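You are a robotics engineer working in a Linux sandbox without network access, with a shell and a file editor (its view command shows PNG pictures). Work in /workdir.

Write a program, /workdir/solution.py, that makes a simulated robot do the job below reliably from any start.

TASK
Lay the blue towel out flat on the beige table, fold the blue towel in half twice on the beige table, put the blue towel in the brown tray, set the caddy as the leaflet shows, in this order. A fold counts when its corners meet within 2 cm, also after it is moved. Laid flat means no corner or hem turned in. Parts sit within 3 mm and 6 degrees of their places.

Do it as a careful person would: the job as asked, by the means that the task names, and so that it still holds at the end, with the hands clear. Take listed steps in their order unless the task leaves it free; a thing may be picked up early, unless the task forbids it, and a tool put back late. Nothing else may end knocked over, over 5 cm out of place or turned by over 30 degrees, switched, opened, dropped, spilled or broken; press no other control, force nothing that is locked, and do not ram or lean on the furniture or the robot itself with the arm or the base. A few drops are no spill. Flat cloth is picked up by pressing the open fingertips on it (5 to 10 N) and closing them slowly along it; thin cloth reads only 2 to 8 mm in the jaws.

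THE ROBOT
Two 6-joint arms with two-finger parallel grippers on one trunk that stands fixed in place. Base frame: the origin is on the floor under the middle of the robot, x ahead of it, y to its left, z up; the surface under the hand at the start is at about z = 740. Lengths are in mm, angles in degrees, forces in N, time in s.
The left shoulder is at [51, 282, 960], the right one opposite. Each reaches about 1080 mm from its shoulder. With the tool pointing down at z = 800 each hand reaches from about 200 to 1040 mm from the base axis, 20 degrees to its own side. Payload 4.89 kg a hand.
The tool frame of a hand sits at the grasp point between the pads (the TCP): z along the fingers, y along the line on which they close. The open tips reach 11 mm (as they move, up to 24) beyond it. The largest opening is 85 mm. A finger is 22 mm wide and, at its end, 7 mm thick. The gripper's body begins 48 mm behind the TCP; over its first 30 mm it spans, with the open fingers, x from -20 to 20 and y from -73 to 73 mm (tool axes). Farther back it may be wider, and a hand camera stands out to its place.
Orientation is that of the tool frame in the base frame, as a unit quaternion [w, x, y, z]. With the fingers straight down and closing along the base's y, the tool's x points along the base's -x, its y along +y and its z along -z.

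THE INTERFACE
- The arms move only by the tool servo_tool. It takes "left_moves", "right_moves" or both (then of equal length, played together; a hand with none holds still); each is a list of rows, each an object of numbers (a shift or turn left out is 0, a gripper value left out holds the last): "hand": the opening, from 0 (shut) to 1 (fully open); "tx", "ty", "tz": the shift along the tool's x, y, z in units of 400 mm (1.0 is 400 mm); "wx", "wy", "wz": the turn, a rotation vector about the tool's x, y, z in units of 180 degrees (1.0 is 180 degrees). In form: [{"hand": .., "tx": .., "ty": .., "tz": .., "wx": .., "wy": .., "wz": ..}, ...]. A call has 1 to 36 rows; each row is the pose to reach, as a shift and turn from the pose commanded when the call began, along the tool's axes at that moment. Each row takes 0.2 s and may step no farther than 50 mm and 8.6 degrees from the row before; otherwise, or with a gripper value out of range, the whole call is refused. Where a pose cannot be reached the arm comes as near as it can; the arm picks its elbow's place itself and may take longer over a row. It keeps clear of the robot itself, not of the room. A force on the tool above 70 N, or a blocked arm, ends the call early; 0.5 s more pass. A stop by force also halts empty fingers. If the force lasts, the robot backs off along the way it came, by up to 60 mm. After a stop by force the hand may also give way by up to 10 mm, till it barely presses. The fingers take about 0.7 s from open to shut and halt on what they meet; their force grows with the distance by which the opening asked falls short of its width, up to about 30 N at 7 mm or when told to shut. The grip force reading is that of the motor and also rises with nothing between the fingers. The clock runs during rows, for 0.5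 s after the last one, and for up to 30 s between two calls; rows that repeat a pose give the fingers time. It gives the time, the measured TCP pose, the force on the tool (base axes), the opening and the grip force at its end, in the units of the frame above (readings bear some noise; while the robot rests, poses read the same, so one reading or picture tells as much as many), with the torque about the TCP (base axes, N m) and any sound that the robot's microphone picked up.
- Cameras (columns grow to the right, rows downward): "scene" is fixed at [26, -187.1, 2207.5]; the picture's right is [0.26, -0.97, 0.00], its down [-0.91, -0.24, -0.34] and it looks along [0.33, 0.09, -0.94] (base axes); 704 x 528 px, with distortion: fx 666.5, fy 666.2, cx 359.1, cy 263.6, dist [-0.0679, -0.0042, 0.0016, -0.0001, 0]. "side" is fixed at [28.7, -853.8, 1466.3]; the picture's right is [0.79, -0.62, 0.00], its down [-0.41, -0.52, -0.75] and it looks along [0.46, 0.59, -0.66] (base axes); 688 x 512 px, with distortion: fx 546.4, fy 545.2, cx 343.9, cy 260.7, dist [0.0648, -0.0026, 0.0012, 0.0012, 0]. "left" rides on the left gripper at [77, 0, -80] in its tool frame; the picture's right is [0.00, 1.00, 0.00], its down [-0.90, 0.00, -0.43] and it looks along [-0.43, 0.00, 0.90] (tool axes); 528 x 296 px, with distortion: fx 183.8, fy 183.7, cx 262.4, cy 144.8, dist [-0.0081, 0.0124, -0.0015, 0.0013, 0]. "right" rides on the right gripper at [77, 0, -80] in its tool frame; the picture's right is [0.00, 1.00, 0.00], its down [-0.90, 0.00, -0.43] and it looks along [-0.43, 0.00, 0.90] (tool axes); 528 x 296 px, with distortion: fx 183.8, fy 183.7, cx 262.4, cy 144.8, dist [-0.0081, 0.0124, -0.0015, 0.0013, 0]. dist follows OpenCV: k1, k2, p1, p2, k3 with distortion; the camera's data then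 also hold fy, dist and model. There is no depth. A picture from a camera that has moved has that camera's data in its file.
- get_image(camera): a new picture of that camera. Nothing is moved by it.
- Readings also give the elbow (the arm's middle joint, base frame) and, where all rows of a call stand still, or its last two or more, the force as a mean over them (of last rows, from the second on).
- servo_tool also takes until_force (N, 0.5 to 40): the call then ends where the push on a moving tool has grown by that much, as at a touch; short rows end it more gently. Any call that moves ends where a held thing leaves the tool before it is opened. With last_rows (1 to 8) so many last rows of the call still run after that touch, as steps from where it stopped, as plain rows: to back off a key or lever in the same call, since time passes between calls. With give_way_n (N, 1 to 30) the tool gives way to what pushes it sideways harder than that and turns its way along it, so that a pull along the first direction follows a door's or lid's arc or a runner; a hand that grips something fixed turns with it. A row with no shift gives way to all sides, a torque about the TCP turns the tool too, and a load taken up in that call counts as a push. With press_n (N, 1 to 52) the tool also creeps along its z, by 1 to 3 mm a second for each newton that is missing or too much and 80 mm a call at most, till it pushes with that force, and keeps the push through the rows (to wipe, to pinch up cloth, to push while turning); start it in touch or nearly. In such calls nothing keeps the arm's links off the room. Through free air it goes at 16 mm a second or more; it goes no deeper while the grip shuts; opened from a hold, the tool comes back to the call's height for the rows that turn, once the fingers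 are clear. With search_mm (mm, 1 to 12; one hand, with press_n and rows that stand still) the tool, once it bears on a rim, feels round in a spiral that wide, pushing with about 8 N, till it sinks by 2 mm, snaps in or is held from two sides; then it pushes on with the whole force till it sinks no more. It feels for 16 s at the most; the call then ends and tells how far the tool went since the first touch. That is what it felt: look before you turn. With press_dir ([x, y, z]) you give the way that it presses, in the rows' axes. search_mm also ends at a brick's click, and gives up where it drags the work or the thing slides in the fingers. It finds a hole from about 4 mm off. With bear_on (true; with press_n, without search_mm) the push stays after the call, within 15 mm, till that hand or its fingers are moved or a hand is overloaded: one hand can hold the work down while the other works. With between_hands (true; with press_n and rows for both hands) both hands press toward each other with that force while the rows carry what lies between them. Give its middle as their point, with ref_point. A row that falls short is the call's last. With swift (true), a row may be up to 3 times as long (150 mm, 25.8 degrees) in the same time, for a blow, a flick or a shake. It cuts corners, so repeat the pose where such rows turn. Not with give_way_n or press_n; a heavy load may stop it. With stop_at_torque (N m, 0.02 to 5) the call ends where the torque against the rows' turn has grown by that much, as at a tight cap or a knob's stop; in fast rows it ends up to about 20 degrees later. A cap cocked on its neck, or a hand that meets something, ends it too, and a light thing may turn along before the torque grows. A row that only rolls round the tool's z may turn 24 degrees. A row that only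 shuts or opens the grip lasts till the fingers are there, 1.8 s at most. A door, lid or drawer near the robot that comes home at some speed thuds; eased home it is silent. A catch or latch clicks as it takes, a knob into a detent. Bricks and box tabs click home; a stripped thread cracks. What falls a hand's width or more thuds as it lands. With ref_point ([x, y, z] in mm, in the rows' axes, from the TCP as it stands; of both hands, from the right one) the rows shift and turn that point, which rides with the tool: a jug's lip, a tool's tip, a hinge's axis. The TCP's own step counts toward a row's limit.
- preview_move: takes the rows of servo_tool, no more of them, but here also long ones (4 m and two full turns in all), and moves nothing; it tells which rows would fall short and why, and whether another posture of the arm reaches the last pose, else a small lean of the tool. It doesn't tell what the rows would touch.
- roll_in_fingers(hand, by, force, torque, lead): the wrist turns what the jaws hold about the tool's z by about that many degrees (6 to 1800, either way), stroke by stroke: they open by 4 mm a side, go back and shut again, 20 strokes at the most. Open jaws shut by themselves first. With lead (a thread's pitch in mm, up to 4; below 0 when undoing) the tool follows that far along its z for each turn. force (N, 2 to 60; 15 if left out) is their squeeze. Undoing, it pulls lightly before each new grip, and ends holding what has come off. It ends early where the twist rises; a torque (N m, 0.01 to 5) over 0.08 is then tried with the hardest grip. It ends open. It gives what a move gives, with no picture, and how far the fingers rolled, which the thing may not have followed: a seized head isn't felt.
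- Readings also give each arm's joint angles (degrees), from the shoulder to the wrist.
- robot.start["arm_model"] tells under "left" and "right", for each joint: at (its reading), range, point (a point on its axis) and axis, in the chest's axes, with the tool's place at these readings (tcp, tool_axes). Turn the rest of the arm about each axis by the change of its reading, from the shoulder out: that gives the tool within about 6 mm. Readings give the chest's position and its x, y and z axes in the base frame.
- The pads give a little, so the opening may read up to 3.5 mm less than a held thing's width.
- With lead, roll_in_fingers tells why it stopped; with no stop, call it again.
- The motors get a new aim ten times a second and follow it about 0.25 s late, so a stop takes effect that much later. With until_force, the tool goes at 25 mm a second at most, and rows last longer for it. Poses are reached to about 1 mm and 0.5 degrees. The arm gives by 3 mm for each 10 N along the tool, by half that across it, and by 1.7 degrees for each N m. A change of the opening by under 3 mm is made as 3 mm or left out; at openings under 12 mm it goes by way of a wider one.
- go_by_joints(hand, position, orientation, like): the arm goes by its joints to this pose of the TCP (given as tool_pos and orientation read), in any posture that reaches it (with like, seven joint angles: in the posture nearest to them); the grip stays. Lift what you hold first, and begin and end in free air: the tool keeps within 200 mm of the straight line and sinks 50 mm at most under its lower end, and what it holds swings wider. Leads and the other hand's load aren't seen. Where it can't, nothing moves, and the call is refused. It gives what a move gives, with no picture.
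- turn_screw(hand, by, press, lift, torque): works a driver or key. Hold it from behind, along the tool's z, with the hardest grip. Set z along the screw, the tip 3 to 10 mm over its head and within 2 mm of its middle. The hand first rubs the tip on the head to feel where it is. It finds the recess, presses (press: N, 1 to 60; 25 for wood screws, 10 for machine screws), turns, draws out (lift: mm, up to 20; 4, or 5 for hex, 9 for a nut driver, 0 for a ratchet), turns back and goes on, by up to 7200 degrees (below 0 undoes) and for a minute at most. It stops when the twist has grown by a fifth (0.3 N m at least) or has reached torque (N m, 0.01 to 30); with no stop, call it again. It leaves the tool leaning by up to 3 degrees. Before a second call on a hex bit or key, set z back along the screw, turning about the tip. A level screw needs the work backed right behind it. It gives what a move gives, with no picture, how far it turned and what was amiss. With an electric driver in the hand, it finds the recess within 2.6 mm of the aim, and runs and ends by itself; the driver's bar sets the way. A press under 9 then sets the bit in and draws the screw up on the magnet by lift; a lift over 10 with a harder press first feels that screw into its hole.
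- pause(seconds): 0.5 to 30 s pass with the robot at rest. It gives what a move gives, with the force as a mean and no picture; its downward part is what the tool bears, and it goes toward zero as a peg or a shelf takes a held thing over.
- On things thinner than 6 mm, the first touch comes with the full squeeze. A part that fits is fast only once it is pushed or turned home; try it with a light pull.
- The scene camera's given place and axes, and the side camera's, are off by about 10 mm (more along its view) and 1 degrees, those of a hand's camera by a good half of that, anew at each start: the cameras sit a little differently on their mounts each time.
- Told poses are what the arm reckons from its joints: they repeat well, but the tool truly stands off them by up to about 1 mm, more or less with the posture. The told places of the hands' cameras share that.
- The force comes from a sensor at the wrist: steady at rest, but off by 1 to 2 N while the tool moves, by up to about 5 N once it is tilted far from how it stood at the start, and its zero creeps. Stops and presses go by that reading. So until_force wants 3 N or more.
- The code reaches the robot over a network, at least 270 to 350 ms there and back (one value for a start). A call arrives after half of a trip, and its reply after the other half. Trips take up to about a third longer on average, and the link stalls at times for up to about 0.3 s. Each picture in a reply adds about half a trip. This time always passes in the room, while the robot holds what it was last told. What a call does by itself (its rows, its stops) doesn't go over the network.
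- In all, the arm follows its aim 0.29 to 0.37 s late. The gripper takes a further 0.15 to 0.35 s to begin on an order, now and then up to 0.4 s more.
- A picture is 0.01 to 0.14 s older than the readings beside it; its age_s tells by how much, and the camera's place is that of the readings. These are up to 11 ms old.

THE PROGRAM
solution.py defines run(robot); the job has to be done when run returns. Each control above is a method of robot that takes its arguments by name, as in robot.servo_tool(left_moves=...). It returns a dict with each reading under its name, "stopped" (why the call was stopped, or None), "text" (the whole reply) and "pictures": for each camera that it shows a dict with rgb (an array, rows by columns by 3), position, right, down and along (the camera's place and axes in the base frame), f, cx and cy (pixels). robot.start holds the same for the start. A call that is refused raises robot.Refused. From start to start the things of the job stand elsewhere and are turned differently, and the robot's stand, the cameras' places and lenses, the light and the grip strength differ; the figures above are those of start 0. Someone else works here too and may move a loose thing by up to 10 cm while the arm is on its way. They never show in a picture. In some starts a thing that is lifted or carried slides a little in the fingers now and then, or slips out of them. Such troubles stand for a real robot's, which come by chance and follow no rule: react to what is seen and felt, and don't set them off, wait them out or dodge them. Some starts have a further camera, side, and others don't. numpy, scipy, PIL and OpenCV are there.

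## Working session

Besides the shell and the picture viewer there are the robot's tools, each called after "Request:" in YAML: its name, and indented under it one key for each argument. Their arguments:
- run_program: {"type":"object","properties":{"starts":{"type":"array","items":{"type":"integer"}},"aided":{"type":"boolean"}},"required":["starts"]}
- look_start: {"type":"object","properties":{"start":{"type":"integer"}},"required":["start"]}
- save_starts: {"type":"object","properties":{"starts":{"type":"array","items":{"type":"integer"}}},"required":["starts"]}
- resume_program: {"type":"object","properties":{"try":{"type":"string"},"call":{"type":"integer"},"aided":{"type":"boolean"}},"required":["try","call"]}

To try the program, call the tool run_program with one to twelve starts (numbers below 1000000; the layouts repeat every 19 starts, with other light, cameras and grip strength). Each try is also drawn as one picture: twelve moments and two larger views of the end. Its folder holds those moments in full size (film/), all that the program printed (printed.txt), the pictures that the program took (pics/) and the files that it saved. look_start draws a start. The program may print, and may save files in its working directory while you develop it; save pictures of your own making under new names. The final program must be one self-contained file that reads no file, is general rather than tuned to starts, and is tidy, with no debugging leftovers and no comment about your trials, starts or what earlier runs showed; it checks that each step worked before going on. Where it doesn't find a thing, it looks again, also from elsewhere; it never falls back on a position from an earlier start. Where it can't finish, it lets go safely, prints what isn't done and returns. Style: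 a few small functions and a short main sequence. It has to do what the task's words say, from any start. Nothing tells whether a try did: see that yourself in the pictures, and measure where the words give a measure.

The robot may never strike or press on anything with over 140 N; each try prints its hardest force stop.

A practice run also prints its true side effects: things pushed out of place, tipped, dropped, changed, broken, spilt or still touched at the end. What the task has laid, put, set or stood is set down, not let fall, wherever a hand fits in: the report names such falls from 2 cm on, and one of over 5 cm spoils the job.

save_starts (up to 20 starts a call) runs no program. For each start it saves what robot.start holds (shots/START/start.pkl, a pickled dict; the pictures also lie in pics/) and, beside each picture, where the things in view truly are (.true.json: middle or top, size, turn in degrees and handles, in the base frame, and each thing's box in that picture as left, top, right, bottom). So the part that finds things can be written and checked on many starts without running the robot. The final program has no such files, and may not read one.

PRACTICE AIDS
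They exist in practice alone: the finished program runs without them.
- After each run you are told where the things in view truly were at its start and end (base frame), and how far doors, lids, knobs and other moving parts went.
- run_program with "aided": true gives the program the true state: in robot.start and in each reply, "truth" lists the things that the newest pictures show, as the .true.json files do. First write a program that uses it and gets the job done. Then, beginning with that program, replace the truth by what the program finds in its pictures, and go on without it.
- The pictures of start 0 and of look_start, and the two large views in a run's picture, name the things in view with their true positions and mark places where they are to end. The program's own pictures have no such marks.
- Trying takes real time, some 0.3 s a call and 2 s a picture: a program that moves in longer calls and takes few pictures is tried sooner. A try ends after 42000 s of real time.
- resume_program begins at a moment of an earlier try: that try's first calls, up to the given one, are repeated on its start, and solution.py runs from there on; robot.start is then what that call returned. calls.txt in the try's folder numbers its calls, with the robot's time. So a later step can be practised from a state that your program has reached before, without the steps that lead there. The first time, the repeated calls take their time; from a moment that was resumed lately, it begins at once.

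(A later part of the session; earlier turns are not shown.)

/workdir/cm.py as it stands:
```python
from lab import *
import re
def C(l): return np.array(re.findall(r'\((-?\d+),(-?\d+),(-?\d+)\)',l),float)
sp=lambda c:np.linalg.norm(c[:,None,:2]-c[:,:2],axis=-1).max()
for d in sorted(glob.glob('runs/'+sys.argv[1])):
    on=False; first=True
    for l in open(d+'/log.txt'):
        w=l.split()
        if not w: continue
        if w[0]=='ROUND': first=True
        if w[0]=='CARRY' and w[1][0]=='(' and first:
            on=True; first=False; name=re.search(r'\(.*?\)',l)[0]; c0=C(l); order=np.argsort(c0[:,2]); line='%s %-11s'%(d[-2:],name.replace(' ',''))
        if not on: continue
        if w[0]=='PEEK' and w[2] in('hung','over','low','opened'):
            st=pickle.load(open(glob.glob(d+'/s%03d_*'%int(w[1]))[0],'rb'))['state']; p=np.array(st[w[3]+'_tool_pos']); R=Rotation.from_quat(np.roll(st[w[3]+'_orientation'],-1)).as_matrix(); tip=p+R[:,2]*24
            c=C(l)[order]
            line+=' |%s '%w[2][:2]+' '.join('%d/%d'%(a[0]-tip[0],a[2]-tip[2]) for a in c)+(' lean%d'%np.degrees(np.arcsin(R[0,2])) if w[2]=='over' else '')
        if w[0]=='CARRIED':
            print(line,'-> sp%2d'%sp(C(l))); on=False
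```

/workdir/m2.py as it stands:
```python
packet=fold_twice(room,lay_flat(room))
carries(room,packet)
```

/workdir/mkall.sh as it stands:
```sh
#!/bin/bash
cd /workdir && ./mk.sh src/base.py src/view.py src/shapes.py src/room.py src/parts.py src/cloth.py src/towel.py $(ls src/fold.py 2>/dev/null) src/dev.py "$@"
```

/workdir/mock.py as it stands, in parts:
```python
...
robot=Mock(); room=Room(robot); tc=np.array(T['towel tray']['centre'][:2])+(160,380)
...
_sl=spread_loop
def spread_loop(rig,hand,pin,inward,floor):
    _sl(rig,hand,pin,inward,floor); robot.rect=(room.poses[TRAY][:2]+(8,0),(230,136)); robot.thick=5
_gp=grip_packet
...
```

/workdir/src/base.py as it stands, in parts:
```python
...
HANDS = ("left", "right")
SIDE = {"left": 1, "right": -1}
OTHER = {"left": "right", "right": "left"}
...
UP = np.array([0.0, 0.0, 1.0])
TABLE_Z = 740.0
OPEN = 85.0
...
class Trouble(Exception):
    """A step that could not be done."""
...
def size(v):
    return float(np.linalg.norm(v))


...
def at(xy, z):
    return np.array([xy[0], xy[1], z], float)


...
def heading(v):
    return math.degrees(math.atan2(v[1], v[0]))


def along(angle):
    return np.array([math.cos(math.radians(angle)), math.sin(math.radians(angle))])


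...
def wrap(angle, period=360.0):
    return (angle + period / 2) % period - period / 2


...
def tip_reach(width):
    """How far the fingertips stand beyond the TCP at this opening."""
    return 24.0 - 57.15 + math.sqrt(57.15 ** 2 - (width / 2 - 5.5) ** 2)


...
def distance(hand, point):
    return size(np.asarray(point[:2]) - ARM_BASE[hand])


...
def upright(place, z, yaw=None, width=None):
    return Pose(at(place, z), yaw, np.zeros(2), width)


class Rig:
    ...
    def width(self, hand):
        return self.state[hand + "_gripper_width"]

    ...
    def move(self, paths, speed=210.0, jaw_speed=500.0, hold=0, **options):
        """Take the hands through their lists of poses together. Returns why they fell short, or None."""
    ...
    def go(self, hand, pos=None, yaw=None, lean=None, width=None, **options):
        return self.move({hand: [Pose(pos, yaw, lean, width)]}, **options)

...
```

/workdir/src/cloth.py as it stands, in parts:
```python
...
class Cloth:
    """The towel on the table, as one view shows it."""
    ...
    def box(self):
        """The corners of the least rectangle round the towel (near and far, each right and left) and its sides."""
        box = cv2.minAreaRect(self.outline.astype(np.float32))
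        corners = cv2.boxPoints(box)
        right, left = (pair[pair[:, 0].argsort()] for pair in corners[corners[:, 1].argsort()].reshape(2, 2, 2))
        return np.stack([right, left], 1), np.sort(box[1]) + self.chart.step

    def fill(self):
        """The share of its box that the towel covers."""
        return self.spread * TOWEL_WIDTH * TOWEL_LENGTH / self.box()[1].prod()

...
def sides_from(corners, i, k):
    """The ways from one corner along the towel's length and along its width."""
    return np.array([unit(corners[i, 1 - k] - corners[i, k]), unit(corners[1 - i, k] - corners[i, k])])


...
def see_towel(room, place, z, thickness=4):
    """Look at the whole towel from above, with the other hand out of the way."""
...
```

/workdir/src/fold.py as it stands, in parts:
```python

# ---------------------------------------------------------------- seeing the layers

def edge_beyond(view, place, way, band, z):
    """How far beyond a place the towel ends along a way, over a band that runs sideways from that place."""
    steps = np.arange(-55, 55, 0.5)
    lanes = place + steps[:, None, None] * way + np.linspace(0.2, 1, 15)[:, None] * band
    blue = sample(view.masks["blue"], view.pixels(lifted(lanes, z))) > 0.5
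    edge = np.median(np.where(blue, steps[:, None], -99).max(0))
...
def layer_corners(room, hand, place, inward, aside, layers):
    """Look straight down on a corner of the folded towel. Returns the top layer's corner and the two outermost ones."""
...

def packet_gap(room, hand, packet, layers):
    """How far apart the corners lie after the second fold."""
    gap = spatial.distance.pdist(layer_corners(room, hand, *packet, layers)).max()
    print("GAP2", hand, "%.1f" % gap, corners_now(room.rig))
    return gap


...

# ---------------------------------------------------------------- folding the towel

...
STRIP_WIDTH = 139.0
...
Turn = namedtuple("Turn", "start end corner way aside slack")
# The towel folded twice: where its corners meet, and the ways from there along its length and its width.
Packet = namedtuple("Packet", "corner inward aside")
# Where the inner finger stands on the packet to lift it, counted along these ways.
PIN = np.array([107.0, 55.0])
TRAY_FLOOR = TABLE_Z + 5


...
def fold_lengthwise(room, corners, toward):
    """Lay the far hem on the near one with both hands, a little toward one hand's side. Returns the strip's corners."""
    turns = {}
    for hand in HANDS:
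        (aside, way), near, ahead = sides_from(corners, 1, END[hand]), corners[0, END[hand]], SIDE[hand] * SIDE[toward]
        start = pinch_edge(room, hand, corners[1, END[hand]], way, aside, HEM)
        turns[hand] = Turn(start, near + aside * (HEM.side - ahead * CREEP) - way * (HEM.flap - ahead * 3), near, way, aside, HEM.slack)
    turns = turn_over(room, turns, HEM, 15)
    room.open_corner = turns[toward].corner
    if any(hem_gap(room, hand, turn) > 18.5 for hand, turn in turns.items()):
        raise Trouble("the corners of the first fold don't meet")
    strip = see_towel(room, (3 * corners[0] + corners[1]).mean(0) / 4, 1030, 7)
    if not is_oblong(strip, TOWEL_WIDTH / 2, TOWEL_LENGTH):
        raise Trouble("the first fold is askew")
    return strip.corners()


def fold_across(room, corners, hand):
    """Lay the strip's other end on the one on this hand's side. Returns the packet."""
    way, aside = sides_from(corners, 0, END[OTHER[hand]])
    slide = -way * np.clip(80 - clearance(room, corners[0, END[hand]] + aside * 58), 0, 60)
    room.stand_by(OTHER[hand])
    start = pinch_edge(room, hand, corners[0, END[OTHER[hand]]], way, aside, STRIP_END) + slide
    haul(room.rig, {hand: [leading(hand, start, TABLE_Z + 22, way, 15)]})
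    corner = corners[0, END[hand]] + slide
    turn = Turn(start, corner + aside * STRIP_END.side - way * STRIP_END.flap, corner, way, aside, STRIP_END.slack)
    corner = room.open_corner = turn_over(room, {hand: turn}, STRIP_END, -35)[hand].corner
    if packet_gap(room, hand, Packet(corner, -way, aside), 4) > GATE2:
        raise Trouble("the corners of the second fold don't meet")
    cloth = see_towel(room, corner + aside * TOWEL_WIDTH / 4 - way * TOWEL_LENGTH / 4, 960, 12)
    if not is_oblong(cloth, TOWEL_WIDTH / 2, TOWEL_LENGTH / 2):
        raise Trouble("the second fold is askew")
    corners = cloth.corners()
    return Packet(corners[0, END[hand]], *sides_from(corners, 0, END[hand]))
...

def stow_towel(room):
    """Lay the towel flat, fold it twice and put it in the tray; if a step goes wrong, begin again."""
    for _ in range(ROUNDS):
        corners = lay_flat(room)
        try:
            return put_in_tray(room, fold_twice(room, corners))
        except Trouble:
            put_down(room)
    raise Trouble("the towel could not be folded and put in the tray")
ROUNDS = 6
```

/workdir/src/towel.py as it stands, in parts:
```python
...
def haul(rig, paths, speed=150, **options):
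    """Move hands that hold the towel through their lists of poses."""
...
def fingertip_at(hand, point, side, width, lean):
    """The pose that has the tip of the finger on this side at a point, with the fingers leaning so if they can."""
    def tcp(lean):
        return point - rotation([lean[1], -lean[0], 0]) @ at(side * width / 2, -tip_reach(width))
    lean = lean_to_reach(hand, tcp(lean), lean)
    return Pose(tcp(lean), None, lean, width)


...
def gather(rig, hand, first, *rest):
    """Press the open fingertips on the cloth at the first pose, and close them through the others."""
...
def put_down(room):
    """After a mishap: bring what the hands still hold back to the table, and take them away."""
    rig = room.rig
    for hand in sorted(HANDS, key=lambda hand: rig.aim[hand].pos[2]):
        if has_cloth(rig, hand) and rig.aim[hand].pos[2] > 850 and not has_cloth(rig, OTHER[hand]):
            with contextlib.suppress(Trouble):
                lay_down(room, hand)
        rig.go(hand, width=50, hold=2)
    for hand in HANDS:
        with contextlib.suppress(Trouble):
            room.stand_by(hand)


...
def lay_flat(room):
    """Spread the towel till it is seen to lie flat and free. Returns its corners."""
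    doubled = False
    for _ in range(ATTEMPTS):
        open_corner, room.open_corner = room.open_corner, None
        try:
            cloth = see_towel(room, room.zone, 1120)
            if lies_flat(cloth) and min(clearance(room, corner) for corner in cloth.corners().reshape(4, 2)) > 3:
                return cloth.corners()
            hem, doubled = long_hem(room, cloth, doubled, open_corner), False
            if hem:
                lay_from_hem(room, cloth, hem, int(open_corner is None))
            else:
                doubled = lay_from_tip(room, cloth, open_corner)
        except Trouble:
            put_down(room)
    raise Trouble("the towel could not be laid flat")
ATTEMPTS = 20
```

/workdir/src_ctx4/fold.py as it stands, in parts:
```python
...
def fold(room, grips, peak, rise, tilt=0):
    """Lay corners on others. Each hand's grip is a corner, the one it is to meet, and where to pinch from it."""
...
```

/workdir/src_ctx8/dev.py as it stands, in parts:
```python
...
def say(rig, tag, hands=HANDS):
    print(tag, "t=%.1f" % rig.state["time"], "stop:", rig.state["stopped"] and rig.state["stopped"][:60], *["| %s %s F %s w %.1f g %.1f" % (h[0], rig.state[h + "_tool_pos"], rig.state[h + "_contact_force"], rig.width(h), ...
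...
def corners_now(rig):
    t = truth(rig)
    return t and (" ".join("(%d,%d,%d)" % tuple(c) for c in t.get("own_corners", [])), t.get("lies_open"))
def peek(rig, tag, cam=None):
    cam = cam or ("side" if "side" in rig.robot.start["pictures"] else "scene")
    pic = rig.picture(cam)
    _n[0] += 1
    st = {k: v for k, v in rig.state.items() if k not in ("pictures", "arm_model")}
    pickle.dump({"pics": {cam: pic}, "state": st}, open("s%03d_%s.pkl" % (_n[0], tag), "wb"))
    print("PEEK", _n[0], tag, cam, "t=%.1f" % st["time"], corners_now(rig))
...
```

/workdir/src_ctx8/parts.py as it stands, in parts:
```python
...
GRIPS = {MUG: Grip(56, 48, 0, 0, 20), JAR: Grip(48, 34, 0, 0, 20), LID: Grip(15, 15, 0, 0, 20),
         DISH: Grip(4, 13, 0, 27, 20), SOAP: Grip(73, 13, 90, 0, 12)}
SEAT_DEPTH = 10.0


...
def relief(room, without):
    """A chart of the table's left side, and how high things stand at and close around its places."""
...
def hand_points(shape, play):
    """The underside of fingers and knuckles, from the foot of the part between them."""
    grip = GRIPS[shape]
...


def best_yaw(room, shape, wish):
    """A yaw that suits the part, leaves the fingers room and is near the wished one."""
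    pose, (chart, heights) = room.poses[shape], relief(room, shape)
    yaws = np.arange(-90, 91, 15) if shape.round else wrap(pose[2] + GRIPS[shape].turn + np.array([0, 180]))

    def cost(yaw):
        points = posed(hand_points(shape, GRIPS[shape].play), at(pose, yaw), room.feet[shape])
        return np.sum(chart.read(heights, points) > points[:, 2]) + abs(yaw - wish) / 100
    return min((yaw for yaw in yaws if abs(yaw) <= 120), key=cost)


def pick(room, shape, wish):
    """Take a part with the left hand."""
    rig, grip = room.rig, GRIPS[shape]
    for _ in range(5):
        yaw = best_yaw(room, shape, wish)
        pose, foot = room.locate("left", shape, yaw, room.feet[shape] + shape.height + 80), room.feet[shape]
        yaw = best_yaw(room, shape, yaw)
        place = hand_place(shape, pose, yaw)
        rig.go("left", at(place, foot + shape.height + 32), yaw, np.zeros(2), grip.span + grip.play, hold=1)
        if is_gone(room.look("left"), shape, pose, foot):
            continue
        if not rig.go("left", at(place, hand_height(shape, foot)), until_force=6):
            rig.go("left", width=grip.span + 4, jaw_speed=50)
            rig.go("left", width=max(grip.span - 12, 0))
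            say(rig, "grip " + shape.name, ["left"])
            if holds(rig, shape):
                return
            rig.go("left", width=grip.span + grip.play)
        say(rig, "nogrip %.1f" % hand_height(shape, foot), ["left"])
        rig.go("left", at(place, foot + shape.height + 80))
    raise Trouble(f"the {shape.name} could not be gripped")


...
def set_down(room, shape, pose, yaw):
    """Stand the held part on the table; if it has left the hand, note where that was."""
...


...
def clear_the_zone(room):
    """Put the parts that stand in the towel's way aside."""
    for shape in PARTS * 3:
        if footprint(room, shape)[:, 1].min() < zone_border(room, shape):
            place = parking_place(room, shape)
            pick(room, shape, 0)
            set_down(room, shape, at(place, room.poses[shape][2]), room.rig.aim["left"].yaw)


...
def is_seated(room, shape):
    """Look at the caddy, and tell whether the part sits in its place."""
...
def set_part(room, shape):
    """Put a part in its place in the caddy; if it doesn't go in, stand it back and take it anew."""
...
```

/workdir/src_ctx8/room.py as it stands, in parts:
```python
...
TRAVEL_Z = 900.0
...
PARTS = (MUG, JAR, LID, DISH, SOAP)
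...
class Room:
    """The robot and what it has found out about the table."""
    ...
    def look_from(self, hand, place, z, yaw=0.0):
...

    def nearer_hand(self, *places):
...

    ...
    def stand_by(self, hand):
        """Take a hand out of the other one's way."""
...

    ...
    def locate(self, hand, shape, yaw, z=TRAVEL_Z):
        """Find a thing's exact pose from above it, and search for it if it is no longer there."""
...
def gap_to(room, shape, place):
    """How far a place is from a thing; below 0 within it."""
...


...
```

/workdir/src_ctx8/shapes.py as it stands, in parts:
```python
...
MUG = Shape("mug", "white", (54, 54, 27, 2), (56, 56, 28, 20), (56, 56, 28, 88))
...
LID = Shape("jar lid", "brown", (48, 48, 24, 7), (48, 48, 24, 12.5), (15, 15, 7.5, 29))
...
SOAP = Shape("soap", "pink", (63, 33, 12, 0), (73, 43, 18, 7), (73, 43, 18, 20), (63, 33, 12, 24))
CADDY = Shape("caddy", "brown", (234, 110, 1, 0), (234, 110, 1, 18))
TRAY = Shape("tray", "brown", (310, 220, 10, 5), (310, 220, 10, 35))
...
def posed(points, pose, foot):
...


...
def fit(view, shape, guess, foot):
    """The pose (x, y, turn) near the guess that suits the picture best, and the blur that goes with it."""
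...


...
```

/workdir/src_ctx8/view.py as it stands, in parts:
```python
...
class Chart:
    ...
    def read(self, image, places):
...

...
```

View /workdir/v/a.png

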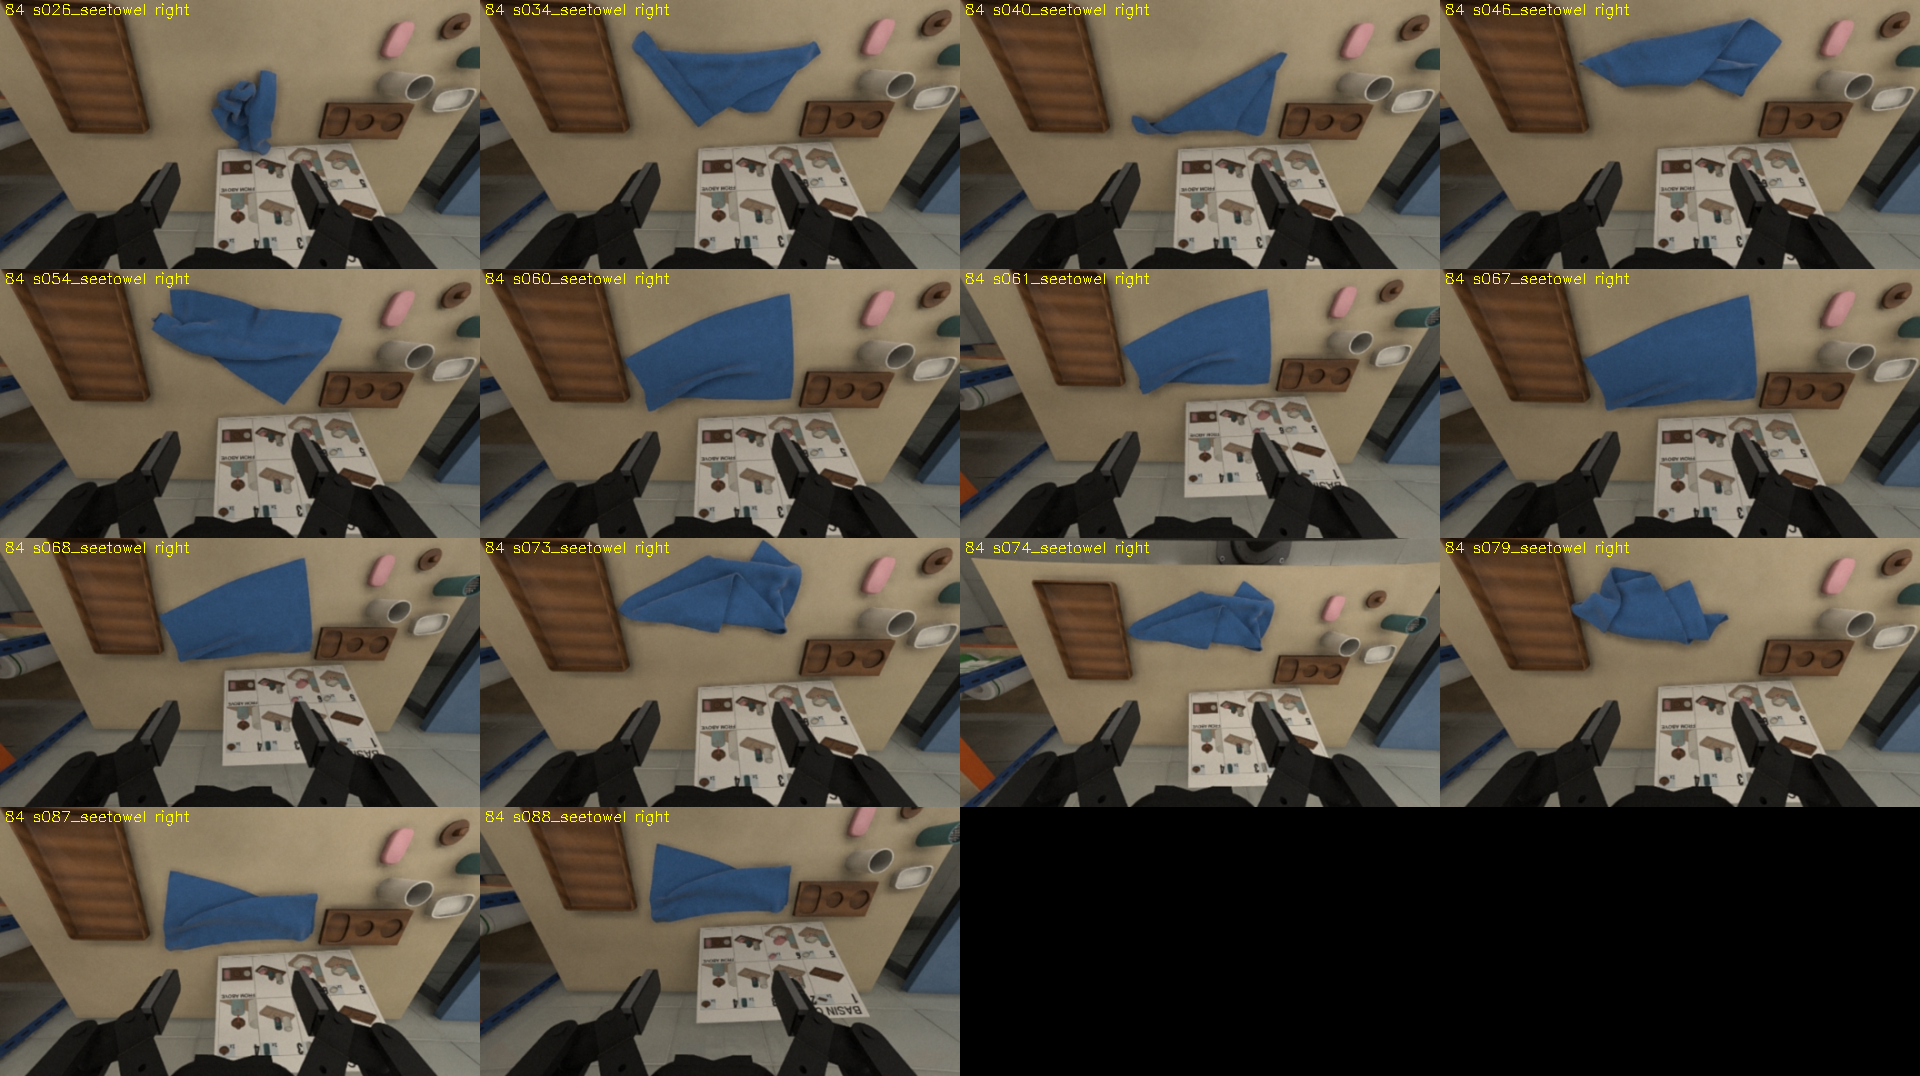

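```bash
cd /workdir && cat moved.py; python3 moved.py '02[789]*' 2>&1 | cut -c1-200 | head -70
```

```text
from lab import *
def things(st):
    t=st.get('truth'); t=t.get('things',t) if isinstance(t,dict) else t
    return {a['name']:a for a in t or []}
for run in sorted(r for g in sys.argv[1].split(',') for r in glob.glob('runs/'+g)):
    k=int(run.split('start')[1]); last={n:(np.array(a['centre']),a.get('yaw',0)) for n,a in TR[k%19].items() if 'centre' in a}
    print('==',run)
    for f in sorted(glob.glob(run+'/s[0-9]*.pkl')):
        s=pickle.load(open(f,'rb'))
        for n,a in things(s['state']).items():
            if n=='blue towel' or 'centre' not in a: continue
            c=np.array(a['centre'])
            if n in last and size(c-last[n][0])>4: print('  ',f.split('/')[-1][1:-4],'t=%.0f'%s['state']['time'],n,(c-last[n][0]).round(),a.get('yaw',0)-last[n][1])
            if n not in last or size(c-last[n][0])>4: last[n]=(c,a.get('yaw',0))
== runs/027_start38
   020_parkingplace t=85 tooth mug [-77. 265.   0.] 0.0
   023_parkingplace t=113 guest soap dish [154. 254.   0.] 0.0
   026_seetowel t=148 pink guest soap [177. 321.   0.] 0.0
   056_pick t=389 tooth mug [-34.  67.   0.] -12.0
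   063_caddystands t=425 tooth mug [268. -36.  28.] -1.0
   064_locate t=437 tooth mug [  1.   1. -20.] 1.0
   068_caddystands t=459 bud jar [ 176. -140.   27.] 0.0
   069_locate t=470 bud jar [ -1.  -1. -19.] 0.0
   073_caddystands t=492 jar lid [139.  13.  88.] 0.0
   074_locate t=503 jar lid [  0.   0. -17.] 1.0
   078_caddystands t=524 guest soap dish [  78. -271.   27.] 26.0
   079_locate t=534 guest soap dish [  0.   1. -19.] 0.0
   083_caddystands t=556 pink guest soap [ -49. -269.   39.] 66.0
   084_locate t=567 pink guest soap [  0.   1. -19.] 0.0
== runs/027_start39
   020_parkingplace t=82 tooth mug [-96. 288.   0.] 0.0
   023_seetowel t=113 guest soap dish [198. 309.   0.] 0.0
== runs/027_start41
   020_parkingplace t=88 tooth mug [-101.  199.    0.] 1.0
   023_seetowel t=123 guest soap dish [138. 256.   0.] 0.0
   070_caddystands t=513 tooth mug [214.  24.  28.] -1.0
   071_locate t=525 tooth mug [  0.   1. -20.] 0.0
   075_caddystands t=548 bud jar [115. -50.  28.] 1.0
   076_locate t=559 bud jar [ -1.   0. -20.] -1.0
   080_caddystands t=585 jar lid [ 304. -119.   89.] 0.0
   081_locate t=596 jar lid [  1.   0. -18.] 0.0
   085_caddystands t=617 guest soap dish [  78. -266.   28.] -60.0
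   086_locate t=628 guest soap dish [  2.   0. -20.] 0.0
   090_caddystands t=650 pink guest soap [ 176. -284.   40.] -268.0
   091_locate t=662 pink guest soap [  1.   1. -20.] 0.0
== runs/027_start42
   020_parkingplace t=85 bud jar [-23. 209.   0.] 0.0
   023_parkingplace t=111 jar lid [ 93. 149.   0.] 0.0
   026_seetowel t=139 guest soap dish [ 2. 98.  0.] 1.0
   093_caddystands t=608 tooth mug [104. -32.  28.] 0.0
   094_locate t=619 tooth mug [  0.   0. -20.] 0.0
   098_caddystands t=641 bud jar [ 150. -209.   27.] 0.0
   099_locate t=652 bud jar [  1.  -1. -19.] 1.0
   103_caddystands t=673 jar lid [137.   5.  89.] 0.0
   104_locate t=684 jar lid [  1.   1. -18.] 0.0
   108_caddystands t=703 guest soap dish [ 249. -118.   27.] -2.0
   109_locate t=713 guest soap dish [ -1.   2. -19.] 0.0
   113_locate t=739 pink guest soap [  80. -140.    0.] 31.0
   118_caddystands t=763 pink guest soap [127. -58.  40.] 11.0
   119_locate t=774 pink guest soap [  0.   0. -20.] 0.0
== runs/027_start43
   020_parkingplace t=85 jar lid [-1. 98.  0.] 0.0
   023_parkingplace t=114 guest soap dish [ 30. 304.   0.] 0.0
   026_seetowel t=147 pink guest soap [ 28. 322.   0.] 0.0
   099_caddystands t=745 tooth mug [ 192. -108.   27.] 0.0
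   100_locate t=756 tooth mug [  0.  -1. -19.] 1.0
   103_pick t=765 bud jar [64. 13.  0.] -3.0
   107_caddystands t=787 bud jar [ -30. -182.   28.] 0.0
   108_locate t=798 bud jar [  1.   0. -20.] 0.0
   112_caddystands t=821 jar lid [218. -77.  89.] -1.0
   113_locate t=832 jar lid [  0.   0. -18.] 0.0
   117_caddystands t=852 guest soap dish [ 128. -199.   28.] -58.0
   118_locate t=862 guest soap dish [  0.   0. -20.] -1.0
   122_caddystands t=883 pink guest soap [  77. -360.   41.] 96.0
   123_locate t=894 pink guest soap [  1.   0. -21.] 0.0
== runs/027_start45
   020_parkingplace t=86 tooth mug [-85.  57.   0.] 0.0
   023_parkingplace t=118 guest soap dish [197. 474.   0.] 0.0
   026_seetowel t=151 pink guest soap [-48. 332.   0.] -1.0
   089_caddystands t=588 tooth mug [194.  34.  28.] 0.0
   090_locate t=600 tooth mug [ -1.   0. -20.] 0.0
   094_caddystands t=622 bud jar [ 111. -107.   18.] -8.0
   094_caddystands t=622 basin caddy [5. 0. 0.] 0.0
   095_locate t=638 bud jar [-112.  110.  -18.] 0.0
```

```bash
cd /workdir && python3 moved.py '02[89]*' 2>&1 | awk '/^==/{r=$2; next} {t=substr($2,3)+0; d=$0; gsub(/.*\[|\].*/,"",d); split(d,a," "); n=sqrt(a[1]^2+a[2]^2); if (n<95 || t>160) print r, $0}' | cut -c6-140 | head -40
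```

```text
028_start59    023_seetowel t=123 bud jar [9. 0. 0.] 2.0
028_start62    019_pick t=68 jar lid [ 5. 88.  0.] 1.0
028_start62    023_parkingplace t=99 jar lid [-2.  7.  0.] 0.0
029_start76    026_seetowel t=147 bud jar [-5.  3.  0.] 3.0
029_start81    026_seetowel t=147 pink guest soap [-72.  46.   0.] 0.0
029_start83    026_seetowel t=162 pink guest soap [ 71. 336.   0.] 1.0
029_start88    019_pick t=64 tooth mug [-63. -41.   0.] 0.0
```

```bash
cd /workdir && python3 - <<'E'
p='src/parts.py'; s=open(p).read()
a=s.index('def best_yaw'); b=s.index('def pick(')
s=s[:a]+'''def roomy_yaw(room, shape, place, yaws, wish):
    """Of these yaws, one that leaves the fingers room round a part at this place, and is near the wished one."""
    chart, heights = relief(room, shape)

    def cost(yaw):
        points = posed(hand_points(shape, GRIPS[shape].play), at(place, yaw), room.feet[shape])
        return np.sum(chart.read(heights, points) > points[:, 2]) + abs(yaw - wish) / 100
    return min((yaw for yaw in yaws if abs(yaw) <= 120), key=cost)


def best_yaw(room, shape, wish):
    """The yaw with which to take a part."""
    pose = room.poses[shape]
    return roomy_yaw(room, shape, pose, ANY_YAW if shape.round else wrap(pose[2] + GRIPS[shape].turn + np.array([0, 180])), wish)


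'''+s[b:]
s=s.replace('SEAT_DEPTH = 10.0\n','ANY_YAW = np.arange(-90, 91, 15)\nSEAT_DEPTH = 10.0\n')
s=s.replace('''            set_down(room, shape, at(place, room.poses[shape][2]), room.rig.aim["left"].yaw)
''','''            yaw = roomy_yaw(room, shape, place, ANY_YAW, room.rig.aim["left"].yaw)
            set_down(room, shape, at(place, yaw - GRIPS[shape].turn), yaw)
''')
s+='''

def set_caddy(room):
    """Set the parts in the leaflet's order, and see that the topmost ones have stayed in their places."""
    room.stand_by("right")
    room.locate("left", CADDY, 0, 940)
    for shape in PARTS:
        set_part(room, shape)
    for shape in (MUG, LID, SOAP):
        if not is_seated(room, shape):
            set_part(room, shape)
'''
open(p,'w').write(s)

p='src/fold.py'; s=open(p).read()
a=s.index('def packet_gap'); b=s.index('# ---------------------------------------------------------------- folding')
s=s[:a]+'''def see_folded(room, place, z, layers, sides):
    """Look at the folded towel, which must have the outline that it has when its corners meet."""
    cloth = see_towel(room, place, z, 3 * layers + 1)
    print("OBLONG?", cloth.box()[1], "%.3f" % cloth.fill(), cloth.corners().reshape(4, 2).round().tolist())
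    if np.any(np.abs(cloth.box()[1] - sides) > 24) or cloth.fill() < 0.82:
        raise Trouble("the folded towel is askew")
    return cloth


def see_packet(room, guess, layers):
    """Look at the towel folded twice. Returns it as a packet and as cloth, and how far apart its corners lie."""
    middle = guess.corner + np.array(PACKET_SIDES) / 2 @ (guess.aside, guess.inward)
    cloth, hand = see_folded(room, middle, 990, layers, PACKET_SIDES), room.nearer_hand(middle)
    corners = cloth.corners()
    index = min(np.ndindex(2, 2), key=lambda index: size(corners[index] - guess.corner))
    packet = Packet(corners[index], *sorted(sides_from(corners, *index), key=lambda way: way @ guess.aside))
    gap = spatial.distance.pdist(layer_corners(room, hand, *packet, layers)).max()
    print("GAP2", hand, "%.1f" % gap, corners_now(room.rig))
    return packet, cloth, gap


'''+s[b:]
s=s.replace('''# The towel folded twice: where its corners meet, and the ways from there along its length and its width.
Packet = namedtuple("Packet", "corner inward aside")
# Where the inner finger stands on the packet to lift it, counted along these ways.
PIN = np.array([107.0, 55.0])
TRAY_FLOOR = TABLE_Z + 5
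''','')
s=s.replace('''# ---------------------------------------------------------------- seeing the layers
''','''# ---------------------------------------------------------------- seeing the layers

# The towel folded twice: where its corners meet, and the ways from there along its length and its width.
Packet = namedtuple("Packet", "corner inward aside")
STRIP_SIDES, PACKET_SIDES = (143, 474), (147, 234)

''')
a=s.index('    strip = see_towel(room, (3 *'); b=s.index('def fold_across')
s=s[:a]+'''    return see_folded(room, (3 * corners[0] + corners[1]).mean(0) / 4, 1030, 2, STRIP_SIDES).corners()


'''+s[b:]
a=s.index('    if packet_gap(room, hand, Packet(corner, -way, aside), 4)'); b=s.index('def stow_towel')
s=s[:a]+'''    packet, _, gap = see_packet(room, Packet(corner, -way, aside), 4)
    if gap > 17.5:
        raise Trouble("the corners of the second fold don't meet")
    return packet


def fold_twice(room, corners):
    hand = min(HANDS, key=lambda hand: max(distance(hand, corner) for corner in corners[0]) + 60 * SIDE[hand])
    return fold_across(room, fold_lengthwise(room, corners, hand), hand)


# ---------------------------------------------------------------- putting the towel in the tray

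# Where the inner finger stands on the packet to lift it: how far inward of its corners, and how far aside.
PIN = np.array([107.0, 55.0])
# The fingertips' way into the tray, as (run from its middle, height over its floor, lean). It lays the folded end
# first and goes back at the last, so that the loose end is not tucked under.
LANDING = ((-121, 135, 0), (-95, 112, 10), (-20, 70, 35), (8, 55, 35), (-17, 28, 35), (-17, 28, 0))
TRAY_FLOOR = TABLE_Z + 5


def spread_loop(rig, hand, pin, inward, drag):
    """Press the pinched loop down, open the jaws along it with the inner finger standing, and drag it smooth."""
    rig.move({hand: [fingertip_at(hand, at(pin, TABLE_Z + 7), inward, 0, np.zeros(2))]}, speed=30, until_force=3.5)
    z = rig.aim[hand].pos[2] - tip_reach(0)
    say(rig, "pressed %.1f" % z, [hand])
    rig.move({hand: [fingertip_at(hand, at(pin, z), inward, width, np.zeros(2)) for width in np.linspace(20, OPEN, 5)]}, speed=22, press_n=4)
    peek(rig, "opened", hand)
    rig.go(hand, rig.aim[hand].pos - at(inward, 0) * drag, speed=30, press_n=4)
    rig.go(hand, rig.aim[hand].pos + UP * 70, speed=70)


def grip_packet(room, hand, packet):
    """Pinch a loop of all the packet's layers from above, near its loose end. Returns where the inner finger stood."""
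    corner, inward, aside = packet
    for _ in range(3):
        cloth = Cloth(room, room.look_from(hand, corner + aside * 58 + inward * 30, TRAVEL_Z, heading(aside)), TABLE_Z + 13)
        corner = cloth.corner(corner, (inward, aside))
        pin = corner + PIN @ (inward, aside)
        gather(room.rig, hand, *(fingertip_at(hand, at(pin, TABLE_Z + 13), inward, width, np.zeros(2)) for width in np.linspace(OPEN, 30, 4)))
        if room.rig.width(hand) > 15:
            return pin
        spread_loop(room.rig, hand, pin, inward, 0)
    raise Trouble("the fingers don't catch all layers of the folded towel")


def lay_in_tray(room, hand, packet):
    """Lift the packet, turn it, and lay it lengthwise in the tray. Returns how it should lie there."""
    rig, way = room.rig, along(wrap(room.poses[TRAY][2], 180))
    start, turn = grip_packet(room, hand, packet), wrap(heading(-way) - heading(packet.inward))
    aside = along(heading(packet.aside) + turn)
    lane = room.poses[TRAY][:2] + aside * (PIN[1] - STRIP_WIDTH / 2)
    haul(rig, {hand: [*(upright(start + packet.inward * run, z) for run, z in ((10, 850), (45, 945))),
                      upright(lane + way * LANDING[0][0], 945, rig.aim[hand].yaw + turn)]}, hold=2)
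    peek(rig, "hung", hand)
    path = [fingertip_at(hand, at(lane + way * run, TRAY_FLOOR + z), way, 0, way * lean) for run, z, lean in LANDING]
    haul(rig, {hand: path[:4]}, speed=90, hold=1)
    peek(rig, "over", hand)
    haul(rig, {hand: path[4:]}, speed=50, hold=1)
    peek(rig, "low", hand)
    spread_loop(rig, hand, lane + way * LANDING[-1][0], -way, 32)
    room.open_corner = lane + way * (LANDING[-1][0] + 32 + PIN[0]) - aside * PIN[1]
    return Packet(room.open_corner, -way, aside)


def put_in_tray(room, packet):
    """Put the packet in the tray, and see that it lies clear of the walls with the corners of its layers showing."""
    room.stand_by("left")
    tray = room.locate("right", TRAY, 0, 1100)
    hand = room.nearer_hand(packet.corner, tray + (100, 0, 0))
    room.stand_by(OTHER[hand])
    print("CARRY (0) t=%.0f" % room.rig.state["time"], corners_now(room.rig))
    _, cloth, gap = see_packet(room, lay_in_tray(room, hand, packet), 5)
    print("CARRIED", corners_now(room.rig))
    room.poses[TRAY] = fit(cloth.view, TRAY, tray, TABLE_Z)[:3]
    print("IN TRAY", room.poses[TRAY], max(gap_to(room, TRAY, place) for place in cloth.outline))
    if not 4.5 < gap < 19 or max(gap_to(room, TRAY, place) for place in cloth.outline) > -5:
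        raise Trouble("the towel doesn't lie neatly in the tray")


'''+s[b:]
s=s.replace('    for _ in range(ROUNDS):\n','    for _ in range(7):\n        print("ROUND t=%.0f" % room.rig.state["time"])\n').replace('ROUNDS = 6\n','')
open(p,'w').write(s)
p='src/towel.py'; s=open(p).read()
s=s.replace('range(ATTEMPTS)','range(25)').replace('ATTEMPTS = 20\n','')
s=s.replace('rig.go(hand, width=50, hold=2)','rig.go(hand, width=max(50, rig.width(hand)), hold=2)')
open(p,'w').write(s)
open('src/main.py','w').write('''

# ---------------------------------------------------------------- the job

def leave(room):
    """Set down whatever a hand still holds, and take both hands clear."""
    rig = room.rig
    for hand in HANDS:
        if rig.width(hand) > rig.aim[hand].width + 1.5:
            rig.go(hand, at(rig.aim[hand].pos, TABLE_Z + 30), speed=50, until_force=5)
            rig.go(hand, width=OPEN, hold=1)
    for hand in HANDS * (room.table is not None):
        with contextlib.suppress(Trouble):
            room.stand_by(hand)


def run(robot):
    room = Room(robot)
    steps = {survey: "finding the things", clear_the_zone: "making room for the towel",
             stow_towel: "folding the towel and putting it in the tray", set_caddy: "setting the caddy"}
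    try:
        for step in list(steps):
            step(room)
            print("DONE", steps[step], "t=%.0f" % room.rig.state["time"], corners_now(room.rig))
            del steps[step]
        print("The job is done.")
    except (Trouble, robot.Refused) as trouble:
        print(f"Stopped, as {trouble}. Not done: {', '.join(steps.values())}.")
    with contextlib.suppress(robot.Refused):
        leave(room)
''')
s=open('mock.py').read()
s=s.replace("def spread_loop(rig,hand,pin,inward,floor):\n    _sl(rig,hand,pin,inward,floor)","def spread_loop(rig,hand,pin,inward,floor):\n    _sl(rig,hand,pin,inward,floor)")
open('m2.py','w').write('''room.table=room.table
try: stow_towel(room)
except Trouble as e: print(e,file=out)
leave(room)
''')
E
./mkall.sh src/main.py; for k in 8 12 4 0; do python3 mock.py $k m2.py 2>&1 | tail -5; grep -c CARRIED /tmp/mock/log.txt; grep -h "TROUBLE\|WHY" /tmp/mock/log.txt | sort | uniq -c; grep "GAP\|IN TRAY" /tmp/mock/log.txt | head -5 | cut -c1-80; done
```

```text
1519 /workdir/solution.py
the towel could not be laid flat
t 1231.8999999999924
1
      1 TROUBLE the towel could not be laid flat
      1 TROUBLE the towel doesn't lie neatly in the tray
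GAP1 left 1.7 2.5
GAP1 right 2.3 3.2
GAP2 right 2.1 None
GAP2 right 3.0 None
IN TRAY [ 410.5 -679.7   -0. ] -31.758897824973342
the towel could not be laid flat
t 1253.4999999999911
1
      1 TROUBLE the towel could not be laid flat
      1 TROUBLE the towel doesn't lie neatly in the tray
GAP1 left 1.7 2.5
GAP1 right 1.9 2.7
GAP2 right 2.1 None
GAP2 right 2.8 None
IN TRAY [ 760.5 -529.7   -0. ] -30.406897585093375
the towel could not be laid flat
t 1520.7999999999897
1
      1 TROUBLE the towel could not be laid flat
      1 TROUBLE the towel doesn't lie neatly in the tray
GAP1 left 1.8 2.7
GAP1 right 1.8 2.5
GAP2 left 2.4 None
GAP2 right 2.6 None
IN TRAY [510.7 -80.3  -0. ] -30.68930893675188
the towel could not be laid flat
t 1233.0999999999924
1
      1 TROUBLE the towel could not be laid flat
      1 TROUBLE the towel doesn't lie neatly in the tray
GAP1 left 1.7 2.5
GAP1 right 1.9 2.7
GAP2 right 2.1 None
GAP2 right 2.8 None
IN TRAY [ 460.5 -529.7   -0. ] -30.406897585093375
```

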